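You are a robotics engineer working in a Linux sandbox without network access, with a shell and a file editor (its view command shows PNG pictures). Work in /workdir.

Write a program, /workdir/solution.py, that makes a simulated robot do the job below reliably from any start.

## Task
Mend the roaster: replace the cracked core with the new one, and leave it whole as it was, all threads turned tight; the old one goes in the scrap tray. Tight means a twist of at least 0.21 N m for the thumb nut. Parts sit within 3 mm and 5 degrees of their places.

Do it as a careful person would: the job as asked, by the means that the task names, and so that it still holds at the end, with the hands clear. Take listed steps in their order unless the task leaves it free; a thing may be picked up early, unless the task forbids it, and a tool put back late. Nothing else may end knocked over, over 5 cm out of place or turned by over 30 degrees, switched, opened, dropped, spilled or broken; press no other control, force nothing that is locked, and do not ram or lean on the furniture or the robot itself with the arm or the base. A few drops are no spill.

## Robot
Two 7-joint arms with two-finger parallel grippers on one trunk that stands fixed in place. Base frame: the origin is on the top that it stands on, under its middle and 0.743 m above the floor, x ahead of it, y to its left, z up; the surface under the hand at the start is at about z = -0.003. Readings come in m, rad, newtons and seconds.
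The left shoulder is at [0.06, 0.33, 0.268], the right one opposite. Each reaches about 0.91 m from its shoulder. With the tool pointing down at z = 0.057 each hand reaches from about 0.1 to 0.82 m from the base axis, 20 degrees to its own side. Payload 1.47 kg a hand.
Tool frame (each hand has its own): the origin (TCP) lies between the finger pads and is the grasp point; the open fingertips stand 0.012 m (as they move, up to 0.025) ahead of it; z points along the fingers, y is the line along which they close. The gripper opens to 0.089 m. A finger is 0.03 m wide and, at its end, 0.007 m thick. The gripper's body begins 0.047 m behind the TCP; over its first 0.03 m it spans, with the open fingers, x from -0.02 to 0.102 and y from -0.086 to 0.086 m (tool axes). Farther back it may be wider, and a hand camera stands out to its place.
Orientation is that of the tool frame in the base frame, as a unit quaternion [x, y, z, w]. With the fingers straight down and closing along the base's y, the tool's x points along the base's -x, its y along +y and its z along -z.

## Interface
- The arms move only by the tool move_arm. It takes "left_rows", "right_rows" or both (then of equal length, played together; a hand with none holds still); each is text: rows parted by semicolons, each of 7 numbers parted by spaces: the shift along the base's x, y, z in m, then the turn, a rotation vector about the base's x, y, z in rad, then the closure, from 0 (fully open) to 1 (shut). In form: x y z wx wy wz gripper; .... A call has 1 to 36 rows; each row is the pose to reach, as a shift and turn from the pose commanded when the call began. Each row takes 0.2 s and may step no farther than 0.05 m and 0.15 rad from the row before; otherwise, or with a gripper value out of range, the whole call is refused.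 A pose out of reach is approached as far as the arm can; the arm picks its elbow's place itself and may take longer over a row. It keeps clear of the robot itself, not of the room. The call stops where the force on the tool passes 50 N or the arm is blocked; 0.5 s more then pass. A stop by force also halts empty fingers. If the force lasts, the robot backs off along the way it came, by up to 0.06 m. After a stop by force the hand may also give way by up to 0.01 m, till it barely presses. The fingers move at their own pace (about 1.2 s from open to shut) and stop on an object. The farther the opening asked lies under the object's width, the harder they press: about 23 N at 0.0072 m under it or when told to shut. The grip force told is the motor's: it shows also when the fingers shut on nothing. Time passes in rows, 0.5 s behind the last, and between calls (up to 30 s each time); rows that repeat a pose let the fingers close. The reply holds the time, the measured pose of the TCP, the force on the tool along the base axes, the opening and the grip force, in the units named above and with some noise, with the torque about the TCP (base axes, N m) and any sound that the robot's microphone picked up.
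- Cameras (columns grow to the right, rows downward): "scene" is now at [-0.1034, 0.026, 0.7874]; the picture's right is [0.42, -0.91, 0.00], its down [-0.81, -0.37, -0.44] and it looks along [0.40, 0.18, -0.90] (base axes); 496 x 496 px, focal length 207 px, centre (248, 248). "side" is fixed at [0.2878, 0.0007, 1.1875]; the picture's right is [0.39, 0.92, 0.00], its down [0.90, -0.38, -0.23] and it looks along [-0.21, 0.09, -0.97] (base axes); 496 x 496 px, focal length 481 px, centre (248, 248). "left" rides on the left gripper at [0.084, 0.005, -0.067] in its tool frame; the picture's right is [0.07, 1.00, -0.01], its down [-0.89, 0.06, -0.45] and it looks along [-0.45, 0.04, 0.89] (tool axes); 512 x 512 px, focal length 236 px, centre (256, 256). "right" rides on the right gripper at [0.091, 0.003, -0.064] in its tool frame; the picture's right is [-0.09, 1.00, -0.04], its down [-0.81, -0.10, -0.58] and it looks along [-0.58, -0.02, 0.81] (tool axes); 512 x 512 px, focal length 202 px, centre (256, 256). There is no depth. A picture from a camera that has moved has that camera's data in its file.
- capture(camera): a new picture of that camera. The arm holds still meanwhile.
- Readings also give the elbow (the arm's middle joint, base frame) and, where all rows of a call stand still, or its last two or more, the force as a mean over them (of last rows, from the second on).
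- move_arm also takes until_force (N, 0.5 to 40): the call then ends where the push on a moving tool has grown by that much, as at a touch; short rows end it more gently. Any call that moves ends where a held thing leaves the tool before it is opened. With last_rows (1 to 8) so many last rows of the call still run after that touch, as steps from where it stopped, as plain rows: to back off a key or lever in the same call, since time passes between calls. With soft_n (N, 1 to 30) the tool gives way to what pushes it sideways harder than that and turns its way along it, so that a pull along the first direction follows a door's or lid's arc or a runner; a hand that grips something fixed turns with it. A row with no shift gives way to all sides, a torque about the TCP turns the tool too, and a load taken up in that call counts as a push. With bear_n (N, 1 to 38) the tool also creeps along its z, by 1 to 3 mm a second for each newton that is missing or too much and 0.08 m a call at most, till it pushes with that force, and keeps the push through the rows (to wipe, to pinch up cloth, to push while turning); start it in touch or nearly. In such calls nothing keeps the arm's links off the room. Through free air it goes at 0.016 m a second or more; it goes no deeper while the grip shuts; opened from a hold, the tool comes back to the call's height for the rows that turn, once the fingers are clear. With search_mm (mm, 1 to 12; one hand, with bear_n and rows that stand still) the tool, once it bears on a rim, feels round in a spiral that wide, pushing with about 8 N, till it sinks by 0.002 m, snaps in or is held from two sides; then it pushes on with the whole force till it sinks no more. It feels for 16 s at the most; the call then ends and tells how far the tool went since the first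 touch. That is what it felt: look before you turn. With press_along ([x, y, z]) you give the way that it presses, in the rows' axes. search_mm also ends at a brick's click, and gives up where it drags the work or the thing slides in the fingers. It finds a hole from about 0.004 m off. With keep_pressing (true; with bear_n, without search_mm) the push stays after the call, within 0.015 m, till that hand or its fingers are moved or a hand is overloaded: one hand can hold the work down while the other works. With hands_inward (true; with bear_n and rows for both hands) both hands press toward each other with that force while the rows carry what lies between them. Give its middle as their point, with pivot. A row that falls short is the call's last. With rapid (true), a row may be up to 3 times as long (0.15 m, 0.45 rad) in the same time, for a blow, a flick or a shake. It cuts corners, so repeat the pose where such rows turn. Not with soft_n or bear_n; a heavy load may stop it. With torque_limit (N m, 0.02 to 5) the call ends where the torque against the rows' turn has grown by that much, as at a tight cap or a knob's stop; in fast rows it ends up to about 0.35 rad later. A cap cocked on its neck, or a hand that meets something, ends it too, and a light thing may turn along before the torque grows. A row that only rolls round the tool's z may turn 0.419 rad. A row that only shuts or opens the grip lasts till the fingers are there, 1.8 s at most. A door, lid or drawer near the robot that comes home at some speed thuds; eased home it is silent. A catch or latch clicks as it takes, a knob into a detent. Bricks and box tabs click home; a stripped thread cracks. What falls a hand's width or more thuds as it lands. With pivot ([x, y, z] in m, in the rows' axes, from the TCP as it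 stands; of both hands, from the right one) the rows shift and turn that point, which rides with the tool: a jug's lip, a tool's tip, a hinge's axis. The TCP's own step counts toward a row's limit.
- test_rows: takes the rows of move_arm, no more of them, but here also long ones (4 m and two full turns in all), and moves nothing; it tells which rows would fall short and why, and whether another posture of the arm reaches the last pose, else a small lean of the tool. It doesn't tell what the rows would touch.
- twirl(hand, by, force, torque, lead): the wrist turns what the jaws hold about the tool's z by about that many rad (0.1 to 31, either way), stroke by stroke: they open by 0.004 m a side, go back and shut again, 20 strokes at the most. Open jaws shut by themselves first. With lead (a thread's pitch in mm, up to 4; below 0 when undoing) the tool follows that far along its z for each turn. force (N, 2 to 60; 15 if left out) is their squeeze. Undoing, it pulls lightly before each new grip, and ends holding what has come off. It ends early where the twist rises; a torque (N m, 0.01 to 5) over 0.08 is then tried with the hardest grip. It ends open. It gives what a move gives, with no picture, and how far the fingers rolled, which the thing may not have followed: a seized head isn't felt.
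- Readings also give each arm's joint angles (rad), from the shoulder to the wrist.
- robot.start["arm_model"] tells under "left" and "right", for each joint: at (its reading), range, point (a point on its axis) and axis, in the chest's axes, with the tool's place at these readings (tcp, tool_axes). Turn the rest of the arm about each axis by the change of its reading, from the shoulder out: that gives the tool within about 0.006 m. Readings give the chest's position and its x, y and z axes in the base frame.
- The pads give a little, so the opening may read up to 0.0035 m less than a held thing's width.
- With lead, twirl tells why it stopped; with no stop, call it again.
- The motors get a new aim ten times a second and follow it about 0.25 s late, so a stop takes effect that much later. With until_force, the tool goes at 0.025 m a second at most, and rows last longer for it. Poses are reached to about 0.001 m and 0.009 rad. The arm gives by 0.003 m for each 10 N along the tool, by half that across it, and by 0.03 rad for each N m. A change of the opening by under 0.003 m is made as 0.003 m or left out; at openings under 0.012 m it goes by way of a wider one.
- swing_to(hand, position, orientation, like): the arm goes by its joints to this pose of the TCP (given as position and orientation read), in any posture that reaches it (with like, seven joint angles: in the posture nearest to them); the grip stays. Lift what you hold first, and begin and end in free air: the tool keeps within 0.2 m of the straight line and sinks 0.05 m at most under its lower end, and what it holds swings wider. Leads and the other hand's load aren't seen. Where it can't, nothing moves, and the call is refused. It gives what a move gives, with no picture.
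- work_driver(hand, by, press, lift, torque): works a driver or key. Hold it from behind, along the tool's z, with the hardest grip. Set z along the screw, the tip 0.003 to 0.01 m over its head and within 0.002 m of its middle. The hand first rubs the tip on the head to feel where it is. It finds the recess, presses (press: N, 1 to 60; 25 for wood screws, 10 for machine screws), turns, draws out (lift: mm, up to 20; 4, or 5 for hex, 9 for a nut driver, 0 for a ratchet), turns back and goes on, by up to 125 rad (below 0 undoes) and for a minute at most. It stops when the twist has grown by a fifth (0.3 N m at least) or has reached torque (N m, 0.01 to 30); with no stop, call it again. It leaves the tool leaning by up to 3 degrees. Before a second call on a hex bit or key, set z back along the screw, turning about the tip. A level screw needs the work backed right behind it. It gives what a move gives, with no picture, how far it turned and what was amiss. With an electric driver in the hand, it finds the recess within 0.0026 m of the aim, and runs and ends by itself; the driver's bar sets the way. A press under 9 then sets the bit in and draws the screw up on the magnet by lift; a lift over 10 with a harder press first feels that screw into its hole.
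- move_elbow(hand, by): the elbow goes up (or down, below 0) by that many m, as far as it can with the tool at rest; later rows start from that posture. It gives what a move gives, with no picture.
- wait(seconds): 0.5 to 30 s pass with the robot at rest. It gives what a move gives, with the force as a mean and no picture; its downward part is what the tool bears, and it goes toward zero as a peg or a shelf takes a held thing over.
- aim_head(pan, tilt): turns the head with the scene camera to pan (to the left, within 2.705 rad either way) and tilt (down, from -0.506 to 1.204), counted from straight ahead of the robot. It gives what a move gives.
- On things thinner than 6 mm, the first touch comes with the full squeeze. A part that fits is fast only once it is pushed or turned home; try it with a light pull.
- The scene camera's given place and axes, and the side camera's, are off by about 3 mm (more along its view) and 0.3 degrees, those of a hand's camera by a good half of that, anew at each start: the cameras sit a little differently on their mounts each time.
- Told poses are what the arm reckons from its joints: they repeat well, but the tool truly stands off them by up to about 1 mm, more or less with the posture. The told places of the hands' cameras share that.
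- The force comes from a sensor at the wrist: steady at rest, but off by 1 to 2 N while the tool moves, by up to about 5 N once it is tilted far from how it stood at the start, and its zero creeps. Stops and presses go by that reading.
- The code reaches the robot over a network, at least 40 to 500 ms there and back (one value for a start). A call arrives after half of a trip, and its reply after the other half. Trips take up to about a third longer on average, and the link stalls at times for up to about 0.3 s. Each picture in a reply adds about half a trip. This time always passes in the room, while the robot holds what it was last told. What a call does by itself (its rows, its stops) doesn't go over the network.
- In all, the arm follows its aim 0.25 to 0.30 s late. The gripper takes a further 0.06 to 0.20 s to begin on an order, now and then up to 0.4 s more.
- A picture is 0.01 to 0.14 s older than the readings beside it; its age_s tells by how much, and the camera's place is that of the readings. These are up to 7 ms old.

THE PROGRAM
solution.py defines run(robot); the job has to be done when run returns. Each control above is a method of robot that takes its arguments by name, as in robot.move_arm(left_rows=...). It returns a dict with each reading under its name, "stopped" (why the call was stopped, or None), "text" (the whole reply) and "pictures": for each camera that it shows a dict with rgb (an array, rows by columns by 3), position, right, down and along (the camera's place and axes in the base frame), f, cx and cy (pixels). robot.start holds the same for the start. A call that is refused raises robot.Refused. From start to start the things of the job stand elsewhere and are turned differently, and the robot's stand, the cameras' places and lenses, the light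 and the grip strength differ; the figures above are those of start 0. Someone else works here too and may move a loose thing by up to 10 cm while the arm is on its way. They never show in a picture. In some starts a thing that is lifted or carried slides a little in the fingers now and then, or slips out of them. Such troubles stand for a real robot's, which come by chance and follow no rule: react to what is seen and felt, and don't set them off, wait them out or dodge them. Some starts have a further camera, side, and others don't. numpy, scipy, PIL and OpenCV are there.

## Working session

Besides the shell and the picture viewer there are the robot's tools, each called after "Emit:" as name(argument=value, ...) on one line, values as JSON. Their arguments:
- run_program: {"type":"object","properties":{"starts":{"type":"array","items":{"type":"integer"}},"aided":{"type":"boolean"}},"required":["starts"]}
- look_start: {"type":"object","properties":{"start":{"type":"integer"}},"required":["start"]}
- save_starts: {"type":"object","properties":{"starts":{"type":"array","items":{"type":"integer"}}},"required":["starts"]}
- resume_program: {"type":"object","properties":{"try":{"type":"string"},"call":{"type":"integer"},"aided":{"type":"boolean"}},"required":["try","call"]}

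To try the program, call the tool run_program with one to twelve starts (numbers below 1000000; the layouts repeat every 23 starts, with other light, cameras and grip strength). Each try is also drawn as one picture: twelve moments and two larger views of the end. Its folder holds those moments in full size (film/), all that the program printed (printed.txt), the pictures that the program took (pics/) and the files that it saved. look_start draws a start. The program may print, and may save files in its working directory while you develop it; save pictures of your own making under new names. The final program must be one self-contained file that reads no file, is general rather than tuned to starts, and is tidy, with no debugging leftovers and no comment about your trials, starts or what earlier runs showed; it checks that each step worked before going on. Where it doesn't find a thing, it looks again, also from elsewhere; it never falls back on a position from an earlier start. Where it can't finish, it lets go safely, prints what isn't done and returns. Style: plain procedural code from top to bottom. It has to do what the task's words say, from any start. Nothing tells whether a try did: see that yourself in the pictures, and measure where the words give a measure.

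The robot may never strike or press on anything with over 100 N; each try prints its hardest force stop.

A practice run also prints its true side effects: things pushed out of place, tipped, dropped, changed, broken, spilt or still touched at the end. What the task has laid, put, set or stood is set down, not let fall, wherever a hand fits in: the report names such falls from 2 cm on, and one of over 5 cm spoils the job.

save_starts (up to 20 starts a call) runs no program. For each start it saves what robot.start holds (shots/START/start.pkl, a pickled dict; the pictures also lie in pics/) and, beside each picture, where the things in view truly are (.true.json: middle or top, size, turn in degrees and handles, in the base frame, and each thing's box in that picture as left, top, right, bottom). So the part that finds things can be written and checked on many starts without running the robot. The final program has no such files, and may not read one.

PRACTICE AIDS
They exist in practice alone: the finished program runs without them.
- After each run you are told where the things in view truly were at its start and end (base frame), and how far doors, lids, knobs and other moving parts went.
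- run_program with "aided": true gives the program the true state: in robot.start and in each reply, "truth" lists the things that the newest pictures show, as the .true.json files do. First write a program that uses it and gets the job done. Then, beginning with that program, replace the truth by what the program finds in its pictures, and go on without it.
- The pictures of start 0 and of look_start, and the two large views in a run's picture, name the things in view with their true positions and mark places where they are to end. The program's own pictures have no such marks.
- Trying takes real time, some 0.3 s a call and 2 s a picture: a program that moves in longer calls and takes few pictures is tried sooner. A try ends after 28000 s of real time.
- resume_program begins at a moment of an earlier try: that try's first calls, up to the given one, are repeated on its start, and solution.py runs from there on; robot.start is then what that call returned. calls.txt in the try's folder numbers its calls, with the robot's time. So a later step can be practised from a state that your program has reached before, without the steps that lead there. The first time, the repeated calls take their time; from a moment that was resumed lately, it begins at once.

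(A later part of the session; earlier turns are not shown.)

```bash
cd /workdir && ls -la . src dev && wc -l src/*.py && cat src/10_model.py
```

```text
.:
total 68
drwxr-xr-x  8 agent agent  4096 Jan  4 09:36 .
drwxr-xr-x 22 root  root   4096 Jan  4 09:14 ..
drwxr-xr-x  2 agent agent  4096 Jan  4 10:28 dev
drwxr-xr-x  2 agent agent  4096 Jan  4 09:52 pics
drwxr-xr-x 22 agent agent  4096 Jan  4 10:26 runs
drwxr-xr-x 48 agent agent  4096 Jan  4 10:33 shots
-rw-r--r--  1 agent agent 34716 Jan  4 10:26 solution.py
drwxr-xr-x  2 agent agent  4096 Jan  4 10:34 src
drwxr-xr-x  3 agent agent  4096 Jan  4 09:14 start0

dev:
total 88
drwxr-xr-x 2 agent agent 4096 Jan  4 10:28 .
drwxr-xr-x 8 agent agent 4096 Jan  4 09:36 ..
-rw-r--r-- 1 agent agent 2710 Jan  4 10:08 aid.py
-rw-r--r-- 1 agent agent 2325 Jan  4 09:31 carve.py
-rw-r--r-- 1 agent agent 1620 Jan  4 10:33 common.py
-rw-r--r-- 1 agent agent 1106 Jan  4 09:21 e1.py
-rw-r--r-- 1 agent agent 1360 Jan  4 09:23 e2.py
-rw-r--r-- 1 agent agent 1717 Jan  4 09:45 e3.py
-rw-r--r-- 1 agent agent 1620 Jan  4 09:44 e4.py
-rw-r--r-- 1 agent agent 3410 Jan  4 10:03 e5.py
-rw-r--r-- 1 agent agent 2148 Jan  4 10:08 e6.py
-rw-r--r-- 1 agent agent 1740 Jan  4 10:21 e7.py
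-rw-r--r-- 1 agent agent 1694 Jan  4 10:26 e8.py
-rw-r--r-- 1 agent agent 3224 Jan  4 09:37 kin.py
-rw-r--r-- 1 agent agent 3022 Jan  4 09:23 lib0.py
-rwxr-xr-x 1 agent agent  331 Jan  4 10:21 log.sh
-rw-r--r-- 1 agent agent 2491 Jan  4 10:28 measure.py
-rw-r--r-- 1 agent agent  577 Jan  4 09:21 mont.py
-rw-r--r-- 1 agent agent 1007 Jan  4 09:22 ortho.py
-rw-r--r-- 1 agent agent  587 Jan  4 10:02 show.py
-rw-r--r-- 1 agent agent 2201 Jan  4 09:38 tables.pkl
-rw-r--r-- 1 agent agent 2034 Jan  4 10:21 trace.py

src:
total 68
drwxr-xr-x 2 agent agent  4096 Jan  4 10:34 .
drwxr-xr-x 8 agent agent  4096 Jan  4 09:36 ..
-rw-r--r-- 1 agent agent  9859 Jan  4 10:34 10_model.py
-rw-r--r-- 1 agent agent 12323 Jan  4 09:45 20_motion.py
-rw-r--r-- 1 agent agent  7757 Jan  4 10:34 30_pictures.py
-rw-r--r-- 1 agent agent  5106 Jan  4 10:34 35_parts.py
-rw-r--r-- 1 agent agent  8817 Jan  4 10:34 36_fitting.py
-rw-r--r-- 1 agent agent  1189 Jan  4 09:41 40_room.py
  224 src/10_model.py
  259 src/20_motion.py
  157 src/30_pictures.py
  112 src/35_parts.py
  179 src/36_fitting.py
   24 src/40_room.py
  955 total
"""Mend the roaster: strip it, scrap the cracked core, fit the new one, rebuild it."""

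import cv2
import numpy as np
from scipy import ndimage
from scipy.optimize import least_squares
from scipy.sparse.csgraph import dijkstra
from scipy.spatial.distance import cdist
from scipy.spatial.transform import Rotation

STATE = {}   # the robot, the table and the roaster's measures
ARMS = {}    # for each hand: its aim, readings, camera and load
THINGS = {}  # for each part of the roaster: where it is
SHAPES = {}  # for each other thing in the room: the blocks that stand for it


# ---------------------------------------------------------------- geometry

UP = np.array([0.0, 0.0, 1.0])


def about(vector):
    """The rotation matrix of a rotation vector."""
    return Rotation.from_rotvec(vector).as_matrix()


def turn_between(first, second):
    """The rotation vector that takes the first axes to the second."""
    return Rotation.from_matrix(second @ np.swapaxes(first, -1, -2)).as_rotvec()


def pointing_down(yaw, lean=0.0):
    """Tool axes with the fingers down and the camera toward yaw.

    A lean tips the hand about its closing line, the wrist toward the camera.
    """
    return about(UP * yaw) @ about([0.0, lean, 0.0]) @ np.diag([1.0, -1.0, -1.0])


def heading(angle):
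    return np.array([np.cos(angle), np.sin(angle), 0.0])


def bearing(vector):
    return np.arctan2(vector[1], vector[0])


def wrapped(angle, period=2 * np.pi):
    return (angle + period / 2) % period - period / 2


def at_height(point, z):
    return np.array([point[0], point[1], z])


def apart(first, second):
    """The level distance between two points."""
    return np.hypot(first[0] - second[0], first[1] - second[1])


# --------------------------------------------------------------- arm model

SIDE = {"left": 1.0, "right": -1.0}
OTHER = {"left": "right", "right": "left"}
FULL_GAP = 0.0887
FLANGE_TO_TCP = 0.1498
JOINT_STEPS = np.array([[0, 0, 0], [0, 0, 0], [0, 0, 0.293], [0.0525, 0, 0],
                        [-0.0775, 0, 0.3425], [0, 0, 0], [-0.076, 0, 0.097]])
JOINT_WEIGHTS = np.array([1.0, 1.2, 0.8, 0.8, 0.4, 0.4, 0.3])
# Balls (link, x, y, z, radius) round the right arm; the left is its mirror image.
LINK_BALLS = np.array([
    [0, 0, 0, -0.24, 0.064], [0, -0.06, 0, -0.235, 0.03], [0, 0, 0, -0.18, 0.054],
    [0, 0, 0, -0.12, 0.05], [1, 0, 0, -0.06, 0.051], [1, 0, 0, 0, 0.053],
    [2, 0, 0.04, 0, 0.053], [2, 0, 0.072, 0, 0.055], [2, 0, 0.075, 0.06, 0.05],
    [2, 0, 0.07, 0.115, 0.052], [2, 0, 0.03, 0.115, 0.05], [2, 0, 0, 0.105, 0.048],
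    [2, 0, 0, 0.16, 0.047], [3, 0, 0, -0.085, 0.047], [3, 0.01, 0.01, -0.04, 0.048],
    [3, 0.0525, 0.025, 0, 0.052], [3, 0.0525, -0.02, 0, 0.048], [4, 0, -0.063, 0, 0.053],
    [4, -0.038, -0.063, 0.042, 0.048], [4, -0.0775, -0.063, 0.085, 0.051],
    [4, -0.0775, 0, 0.09, 0.046], [4, -0.0775, 0, 0.145, 0.044], [5, 0, 0, -0.145, 0.044],
    [5, 0, -0.025, -0.105, 0.038], [5, 0, -0.062, -0.055, 0.034], [5, 0, -0.05, 0, 0.048],
    [6, 0, 0.015, 0, 0.048], [6, -0.04, 0.01, 0.012, 0.044], [6, -0.076, 0, 0.015, 0.045],
    [6, -0.076, 0, 0.065, 0.04]])
COLUMN, UPPER_ARM, WRIST = 6, 14, 23  # where these parts end or begin among the balls
MAST_BALLS = np.array([[-0.01 - 0.145 * t, 0, 0.13 + 0.55 * t, 0.022]
                       for t in np.linspace(0, 1, 18)] + [[-0.135, 0, 0.8, 0.08]])


def chain(hand, joints):
    """Axes and origins of the eight links and the tool, for rows of joint angles."""
    joints = np.atleast_2d(joints)
    axes = np.empty((len(joints), 9, 3, 3))
    origins = np.empty((len(joints), 9, 3))
    axes[:, 0], origins[:, 0] = np.eye(3), ARMS[hand]["shoulder"]
    for i in range(7):
        origins[:, i + 1] = origins[:, i] + axes[:, i] @ JOINT_STEPS[i]
        a, b, sign = (2, 0, 1.0) if i % 2 else (0, 1, -SIDE[hand])
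        cos, sin = np.cos(joints[:, i, None]), np.sin(sign * joints[:, i, None])
        axes[:, i + 1] = axes[:, i]
        axes[:, i + 1, :, a] = cos * axes[:, i, :, a] + sin * axes[:, i, :, b]
        axes[:, i + 1, :, b] = cos * axes[:, i, :, b] - sin * axes[:, i, :, a]
    axes[:, 8] = axes[:, 7] * [-1, -1, 1]
    origins[:, 8] = origins[:, 7] + FLANGE_TO_TCP * axes[:, 7, :, 2]
    return axes, origins


def solve_joints(hand, joints, position, tool, steps):
    """Bring each row of joint angles to a pose by the least motion; also gives the miss."""
    joints = np.atleast_2d(joints)
    for step in range(steps + 1):
        axes, origins = chain(hand, joints)
        miss = np.c_[position - origins[:, 8], turn_between(axes[:, 8], tool)]
        if step == steps:
            break
        spins = -SIDE[hand] * axes[:, 1:8, :, 2]
        spins[:, 1::2] = axes[:, 2:8:2, :, 1]
        effects = np.concatenate([np.cross(spins, origins[:, 8:] - origins[:, 1:8]), spins], 2)
        normal = effects.transpose(0, 2, 1) @ effects + 1e-4 * np.eye(6)
        change = (effects @ np.linalg.solve(normal, miss[..., None]))[..., 0]
        change /= np.maximum(1.0, 2.0 * np.abs(change).max(1, keepdims=True))
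        joints = np.clip(joints + change, *ARMS[hand]["range"])
    return joints, np.linalg.norm(miss, axis=1)


def levelled(hand, joints):
    """The same postures with the wrist bent so that the fingers point down."""
    joints = joints.copy()
    down = -chain(hand, joints)[0][:, 4, 2]
    joints[:, 4] = -SIDE[hand] * np.arctan2(down[:, 1], down[:, 0])
    joints[:, 5] = np.arccos(np.clip(down[:, 2], -1, 1))
    return joints


def random_postures(hand, count):
    low = [-2.95, -1.6, -2.95, 0.9, 0, 0, -2.9]
    high = [2.95, 1.6, 2.95, 3.05, 0, 0, 2.9]
    return levelled(hand, STATE["dice"].uniform(low, high, (count, 7)))


def tip_reach(gap):
    """How far the fingertips stand ahead of the TCP at an opening."""
    return np.sqrt(0.055 ** 2 - (gap / 2 - 0.0089) ** 2) - 0.030


def hand_balls(hand, gap):
    """Balls (x, y, z, radius) round the fingers, body and camera, in tool axes."""
    y, z = gap / 2, tip_reach(gap)
    finger = np.array([[0.009, y + 0.003, z - 0.006, 0.006], [-0.009, y + 0.003, z - 0.006, 0.006],
                       [0, y + 0.002, z - 0.03, 0.015], [0, y + 0.02, z - 0.06, 0.018],
                       [0, y / 2 + 0.043, -0.07, 0.022], [0, 0.024, -0.088, 0.034]])
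    camera = ARMS[hand]["eye"] + [0.004, 0.0, -0.008]
    body = [[0, 0, -0.128, 0.042], [*camera, 0.02], [0.065, 0, -0.095, 0.016]]
    return np.vstack([finger, finger * [1, -1, 1, 1], body])


def arm_balls(hand, joints=None, outfit=None):
    """Centres and radii of the balls round an arm; the outfit is its hand and load."""
    joints = ARMS[hand]["joints"] if joints is None else joints
    outfit = outfit_of(hand) if outfit is None else outfit
    balls = np.vstack([LINK_BALLS * [1, 1, -SIDE[hand], 1, 1],
                       np.c_[np.full(len(outfit), 8), outfit]])
    links = balls[:, 0].astype(int)
    axes, origins = chain(hand, joints)
    centres = origins[:, links] + np.einsum("nkij,kj->nki", axes[:, links], balls[:, 1:4])
    return centres, balls[:, 4]


def outfit_of(hand):
    return np.vstack([hand_balls(hand, ARMS[hand]["gap"]), ARMS[hand]["load"]])


def block(centre, top, radius=0.0, length=0.0, width=0.0, yaw=0.0, foot=-1.0):
    """An upright box, grown by a radius; with no length or width it is a cylinder."""
    return [centre[0], centre[1], yaw, length / 2, width / 2, radius, foot, top]


def block_distances(points, blocks):
    """The distance from each point to each block."""
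    x, y, yaw, half_length, half_width, radius, foot, top = np.array(blocks, np.float32).T
    points = points.astype(np.float32)[..., None]
    dx, dy, z = points[..., 0, :] - x, points[..., 1, :] - y, points[..., 2, :]
    along = np.abs(dx * np.cos(yaw) + dy * np.sin(yaw)) - half_length
    across = np.abs(dy * np.cos(yaw) - dx * np.sin(yaw)) - half_width
    level = corner_distance(along, across) - radius
    return corner_distance(level, np.maximum(foot - z, z - top))


def corner_distance(first, second):
    outside = np.sqrt(np.maximum(first, 0) ** 2 + np.maximum(second, 0) ** 2)
    return outside + np.minimum(np.maximum(first, second), 0)


def ball_distances(centres, radii, others, other_radii):
    """For each posture, the least gap between its balls and some other balls."""
    gaps = (cdist(centres.reshape(-1, 3), others) - other_radii).min(1)
    return (gaps.reshape(centres.shape[:2]) - radii).min(1)


def slack(hand, joints, outfit, skip=(), alone=False):
    """For each posture, the room to spare beyond the safety margins, in m.

    Things named in skip are left out for the hand and its load; alone leaves
    out the moving links of the other arm.
    """
    joints = np.atleast_2d(joints)
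    centres, radii = arm_balls(hand, joints, outfit)
    links, hand_part = slice(COLUMN, len(LINK_BALLS)), slice(len(LINK_BALLS), None)
    gaps = []
    for part, left_out, margin in ((links, (), 0.01), (hand_part, skip, 0.003)):
        blocks = [b for name in SHAPES if name not in left_out for b in SHAPES[name]]
        nearest = np.minimum(block_distances(centres[:, part], blocks).min(2),
                             clutter_distances(centres[:, part]))
        gaps.append((nearest - radii[part]).min(1) - margin)
    others, other_radii = arm_balls(OTHER[hand])
    fixed = np.vstack([np.c_[others[0], other_radii][:COLUMN if alone else None], MAST_BALLS])
    gaps.append(ball_distances(centres[:, COLUMN:], radii[COLUMN:], fixed[:, :3], fixed[:, 3])
                - SELF_MARGIN)
    own = np.linalg.norm(centres[:, WRIST:, None] - centres[:, None, :UPPER_ARM], axis=3)
    gaps.append((own - radii[WRIST:, None] - radii[:UPPER_ARM]).min((1, 2)) - SELF_MARGIN)
    low, high = ARMS[hand]["range"]
    gaps.append(0.15 * (np.minimum(joints - low, high - joints).min(1) - 0.08))
    return np.min(gaps, axis=0)


SELF_MARGIN = 0.008
```

```bash
cd /workdir && cat src/20_motion.py src/40_room.py
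```

```text
# ------------------------------------------------------------------ motion

class Setback(Exception):
    """A step did not work out."""


def take_in(reply):
    """Keep the readings of a reply."""
    for hand, arm in ARMS.items():
        if hand + "_position" in reply:
            arm.update(position=np.array(reply[hand + "_position"]),
                       tool=Rotation.from_quat(reply[hand + "_orientation"]).as_matrix(),
                       joints=np.array(reply[hand + "_joint angles"]),
                       gap=reply[hand + "_finger_gap"], squeeze=reply[hand + "_grip_force"],
                       force=np.array(reply.get(hand + "_mean force", reply[hand + "_wrist_force"])),
                       moment=np.array(reply[hand + "_moment"]))
    return reply


def call(control, **arguments):
    try:
        return take_in(getattr(STATE["robot"], control)(**arguments))
    except STATE["robot"].Refused as refusal:
        raise Setback(f"{control} was refused: {refusal}") from None


def closure_for(gap):
    return float(np.clip(1 - gap / FULL_GAP, 0, 1))


def play(hand, rows, **options):
    """Run rows of shift, turn and closure with one hand."""
    ARMS[hand]["closure"] = rows[-1][6]
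    text = "; ".join(" ".join(f"{value:.5f}" for value in row) for row in rows)
    return call("move_arm", **{hand + "_rows": text}, **options)


def move(hand, position=None, tool=None, gap=None, step=0.04, rest=0, **options):
    """Go straight to a pose; rest is the number of still rows at the end."""
    arm = ARMS[hand]
    shift = np.zeros(3) if position is None else position - arm["position"]
    turn = np.zeros(3) if tool is None else turn_between(arm["tool"], tool)
    closure = arm["closure"] if gap is None else closure_for(gap)
    count = max(np.linalg.norm(shift) / step, np.linalg.norm(turn) / 0.14)
    count = int(np.clip(np.ceil(count), 1, 36 - rest))
    shares = np.r_[np.arange(1, count + 1) / count, np.ones(rest)]
    return play(hand, [[*(shift * s), *(turn * s), closure] for s in shares], **options)


def seed_postures(hand, positions, tools):
    """For each pose, a random posture that nearly reaches it."""
    pool = random_postures(hand, 4000)
    axes, origins = chain(hand, pool)
    have, want = origins[:, 8] - ARMS[hand]["shoulder"], positions - ARMS[hand]["shoulder"]
    misfit = cdist(np.c_[np.hypot(*want.T[:2]), want[:, 2]], np.c_[np.hypot(*have.T[:2]), have[:, 2]])
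    nearest = np.argpartition(misfit, 60, axis=1)
    pick = nearest[np.arange(len(want)), STATE["dice"].integers(60, size=len(want))]
    swivel = bearing(want.T) - bearing(have[pick].T)
    roll = bearing(tools[:, :, 0].T) - bearing(axes[pick, 8, :, 0].T) - swivel
    seeds = pool[pick]
    seeds[:, 0] = wrapped(seeds[:, 0] - SIDE[hand] * swivel)
    seeds[:, 6] = wrapped(seeds[:, 6] + SIDE[hand] * roll)
    return seeds


def follow(hand, joints, positions, tools):
    """The postures that rows pass through, from each start along its list of poses."""
    sweep, worst = [], 0.0
    for k in range(positions.shape[1]):
        before = max(k - 1, 0)
        shift = positions[:, k] - positions[:, before]
        turn = turn_between(tools[:, before], tools[:, k])
        count = int(max(np.abs(shift).max() / 0.045, np.abs(turn).max() / 0.35)) + 1
        for share in np.arange(1, count + 1) / count:
            joints, miss = solve_joints(hand, joints, positions[:, before] + share * shift,
                                        about(share * turn) @ tools[:, before], 3 if k else 7)
            sweep.append(joints)
            worst = np.maximum(worst, miss)
    return np.stack(sweep, 1), worst < 0.002


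def best_plan(hand, ways, outfit, skip=(), costs=0.0, ample=0.025, tries=400):
    """The best of several ways (lists of poses), with a posture that keeps it clear.

    Gives None where none is clear.
    """
    index = np.resize(np.arange(len(ways)), max(tries, 4 * len(ways)))
    positions = np.array([[pose[0] for pose in way] for way in ways])[index]
    tools = np.array([[pose[1] for pose in way] for way in ways])[index]
    seeds = seed_postures(hand, positions[:, 0], tools[:, 0])
    seeds[:len(ways)] = ARMS[hand]["joints"]
    sweeps, reached = follow(hand, seeds, positions, tools)
    room = np.where(reached, ample, -1.0)
    for k in range(sweeps.shape[1]):
        open_ = np.flatnonzero(room > 0)
        if len(open_) == 0:
            return None
        room[open_] = np.minimum(room[open_], slack(hand, sweeps[open_, k], outfit, skip, alone=True))
    journey = np.linalg.norm((sweeps[:, 0] - ARMS[hand]["joints"]) * JOINT_WEIGHTS, axis=1)
    writhing = np.abs(np.diff(sweeps[:, :, :6], axis=1)).max(2).sum(1)
    score = (room - 0.002 * journey - 0.002 * writhing - 0.001 * sweeps[:, 0, 4] ** 2
             - np.broadcast_to(costs, len(ways))[index])
    best = np.where(room > 0, score, -np.inf).argmax()
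    if room[best] <= 0:
        return None
    return {"hand": hand, "index": index[best], "way": ways[index[best]], "sweep": sweeps[best],
            "room": room[best], "score": score[best], "outfit": outfit, "skip": skip}


def between(first, second):
    count = int(np.linalg.norm((second - first) * JOINT_WEIGHTS) / 0.035) + 3
    return np.linspace(first, second, count)


def swing_is_clear(hand, first, second, ends, outfit, alone):
    """Whether a swing keeps its distance, and a load upright; ends are its ends' slack."""
    path = between(first, second)
    axes, origins = chain(hand, path)
    tcp, lean = origins[:, 8], np.arccos(np.clip(-axes[:, 8, 2, 2], -1, 1))
    # With the upper arm upright the robot cannot trade joint 1 against joint 3.
    traded = abs((second - first) @ [1, 0, -1, 0, 0, 0, 0]) * np.mean(np.abs(path[:, 1]) < 0.12)
    if (traded > 0.4 or apart(tcp.T, ARMS[hand]["shoulder"]).min() < 0.11
            or tcp[:, 2].min() < min(tcp[0, 2], tcp[-1, 2]) - 0.035
            or cdist(tcp, np.linspace(tcp[0], tcp[-1], 12)).min(1).max() > 0.16
            or lean.max() > max(lean[0], lean[-1]) + (0.2 if len(ARMS[hand]["load"]) else 0.9)):
        return False
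    steps = 0.003 * np.arange(len(path)) - 0.004
    wanted = np.minimum(0.015, np.minimum(ends[0] + steps, ends[1] + steps[::-1]))
    wanted = np.minimum(wanted, max(min(ends) - 0.002, 0.006))
    return all((slack(hand, path[part], outfit, alone=alone) >= wanted[part]).all()
               for part in (slice(2, None, 5), slice(None)))


def find_route(hand, goal, alone):
    """Postures to swing through to reach the goal, from a random road map."""
    start, outfit, dice = ARMS[hand]["joints"], outfit_of(hand), STATE["dice"]
    nodes = np.array([start, goal])
    room = slack(hand, nodes, outfit, alone=alone)
    axes, origins = chain(hand, nodes)
    fresh = np.vstack([solve_joints(hand, nodes, origins[:, 8] + UP * rise, axes[:, 8], 6)[0]
                       for rise in (0.04, 0.08, 0.13, 0.19, 0.26)])
    verdicts = {}
    for _ in range(6):
        fresh_room = slack(hand, fresh, outfit, alone=alone)
        keep = fresh_room > min(0.015, max(room[:2].min(), 0.004))
        nodes, room = np.vstack([nodes, fresh[keep]]), np.r_[room, fresh_room[keep]]
        lengths = cdist(nodes * JOINT_WEIGHTS, nodes * JOINT_WEIGHTS)
        costs = 0.3 + lengths + 0.002 * len(nodes) * lengths ** 2
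        for (a, b), clear in verdicts.items():
            costs[a, b] = costs[b, a] = (0.3 + lengths[a, b]) * clear
        for _ in range(40):
            previous = dijkstra(costs, indices=1, return_predecessors=True)[1]
            if previous[0] < 0:
                break
            stops = [0]
            while stops[-1] != 1:
                stops.append(previous[stops[-1]])
            legs = list(zip(stops, stops[1:]))
            for a, b in legs:
                if (a, b) not in verdicts:
                    clear = swing_is_clear(hand, nodes[a], nodes[b], room[[a, b]], outfit, alone)
                    verdicts[a, b] = clear
                    costs[a, b] = costs[b, a] = (0.3 + lengths[a, b]) * clear
            if all(verdicts[leg] for leg in legs):
                return shortened(hand, nodes[stops], room[stops], outfit, alone)
        share = dice.uniform(-0.1, 1.1, (200, 1))
        spread = dice.uniform(0.1, 0.8, (200, 1)) * dice.normal(size=(200, 7))
        fresh = levelled(hand, start + share * (goal - start) + spread)
        fresh = np.vstack([fresh, random_postures(hand, 60)])
    return None


def shortened(hand, stops, room, outfit, alone):
    """A route without the stops that can be passed by."""
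    route, here = [], 0
    while here < len(stops) - 1:
        here = next(k for k in range(len(stops) - 1, here, -1) if k == here + 1
                    or swing_is_clear(hand, stops[here], stops[k], room[[here, k]], outfit, alone))
        route.append(stops[here])
    return route


def swing_along(hand, route):
    """Swing through the stops of a route; False where the arm strays from it."""
    stops = [ARMS[hand]["joints"], *route]
    for first, second in zip(stops, stops[1:]):
        parts = int(np.abs(second - first)[:6].max() / 1.3) + 1
        for joints in np.linspace(first, second, parts + 1)[1:]:
            axes, origins = chain(hand, joints)
            reply = call("swing_to", hand=hand, position=origins[0, 8].round(5).tolist(),
                         orientation=Rotation.from_matrix(axes[0, 8]).as_quat().round(6).tolist(),
                         like=joints.round(4).tolist())
            if reply["stopped"]:
                raise Setback(f"the {hand} arm was stopped on its way: {reply['stopped']}")
            if np.abs(ARMS[hand]["joints"] - joints).max() > 0.14:
                return False
    return True


def make_way(hand, postures, outfit):
    """Take the other arm out of the space that this one needs for some postures."""
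    other = OTHER[hand]
    centres, radii = arm_balls(hand, postures, outfit)
    needed = (centres[:, COLUMN:].reshape(-1, 3), np.tile(radii[COLUMN:], len(postures)))

    def distances(joints):
        own, own_radii = arm_balls(other, joints)
        return np.concatenate([ball_distances(own[k:k + 40, COLUMN:], own_radii[COLUMN:], *needed)
                               for k in range(0, len(own), 40)])

    now = ARMS[other]["joints"]
    present = distances(now)[0]
    if present > 0.045:
        return
    near = levelled(other, now + STATE["dice"].normal(size=(300, 7)) * 0.6)
    rests = np.vstack([near, random_postures(other, 300)])
    rests[:, 6] = np.clip(now[6], -2.7, 2.7)
    room = slack(other, rests, outfit_of(other))
    fit = (room > 0.004) & (chain(other, rests)[1][:, 8, 2] > 0.2)
    rests, room = rests[fit], room[fit]
    gaps = distances(rests)
    score = (np.minimum(gaps, 0.07) + 0.2 * np.minimum(gaps, 0.15) + np.minimum(room, 0.025)
             - 0.008 * np.linalg.norm((rests - now) * JOINT_WEIGHTS, axis=1))
    for k in np.argsort(-score)[:4]:
        if gaps[k] > present + 0.008:
            route = find_route(other, rests[k], alone=False)
            if route is not None:
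                swing_along(other, route)
                return
    if present < SELF_MARGIN:
        raise Setback(f"the {other} arm cannot get out of the way")


def travel(plan):
    """Swing to the beginning of a plan, with the other arm out of the way."""
    hand = plan["hand"]
    for _ in range(5):
        route = find_route(hand, plan["sweep"][0], alone=True)
        if route is None:
            break
        stops = [ARMS[hand]["joints"], *route]
        path = np.vstack([between(a, b)[::4] for a, b in zip(stops, stops[1:])] + [plan["sweep"]])
        make_way(hand, path, np.vstack([outfit_of(hand), plan["outfit"]]))
        if swing_along(hand, route) or still_clear(plan):
            return
    raise Setback(f"the {hand} arm finds no clear route")


def still_clear(plan):
    """Whether the hand is at a plan's beginning, in a posture that serves as well."""
    hand = plan["hand"]
    positions, tools = (np.array([part]) for part in zip(*plan["way"]))
    if np.linalg.norm(positions[0, 0] - ARMS[hand]["position"]) > 0.005:
        return False
    sweeps, reached = follow(hand, ARMS[hand]["joints"], positions, tools)
    room = slack(hand, sweeps[0], plan["outfit"], plan["skip"]).min()
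    return reached[0] and room > plan["room"] / 2


def clutter_distances(points):
    cells = (points[..., 1::-1] - GRID[0, 0, ::-1]) / CELL
    return corner_distance(sample(STATE["clutter"], cells, 1.0), points[..., 2] - 0.28)


def set_walls(middle, yaw):
    back, left = heading(yaw), heading(yaw + np.pi / 2)
    SHAPES["table"] = [block(middle, STATE["table"], 0.3, TABLE_DEPTH, TABLE_LENGTH, yaw)]
    SHAPES["walls"] = [
        block(middle + back * (TABLE_DEPTH / 2 + FENCE_GAP + 0.5), 2.0, 0.0, 1.0, 4.0, yaw),
        block(middle + left * (TABLE_LENGTH / 2 + WALL_GAP + 0.5), 2.0, 0.0, 4.0, 1.0, yaw)]


def begin(robot):
    for store in (STATE, ARMS, SHAPES):
        store.clear()
    STATE.update(robot=robot, table=-0.005, dice=np.random.default_rng(0),
                 clutter=np.ones(GRID.shape[:2], np.float32))
    for hand in SIDE:
        ARMS[hand] = dict(shoulder=np.array([.06,.33*SIDE[hand],.268]),load=np.zeros((0,4)),eye=np.array([.087,0,-.066]),range=np.array([[-3.054, -2.024, -3.054, -0.052, -3.054, -1.658, -3.054],[3.054, 2.059, 3.054, 3.159, 3.054, 3.106, 3.054]]), closure=0.0)
    take_in(robot.start)
    SHAPES["mast"] = [block([0, 0], 0.04, 0.052), block([-0.016, 0], 0.135, 0.005, 0.16, 0.05)]
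```

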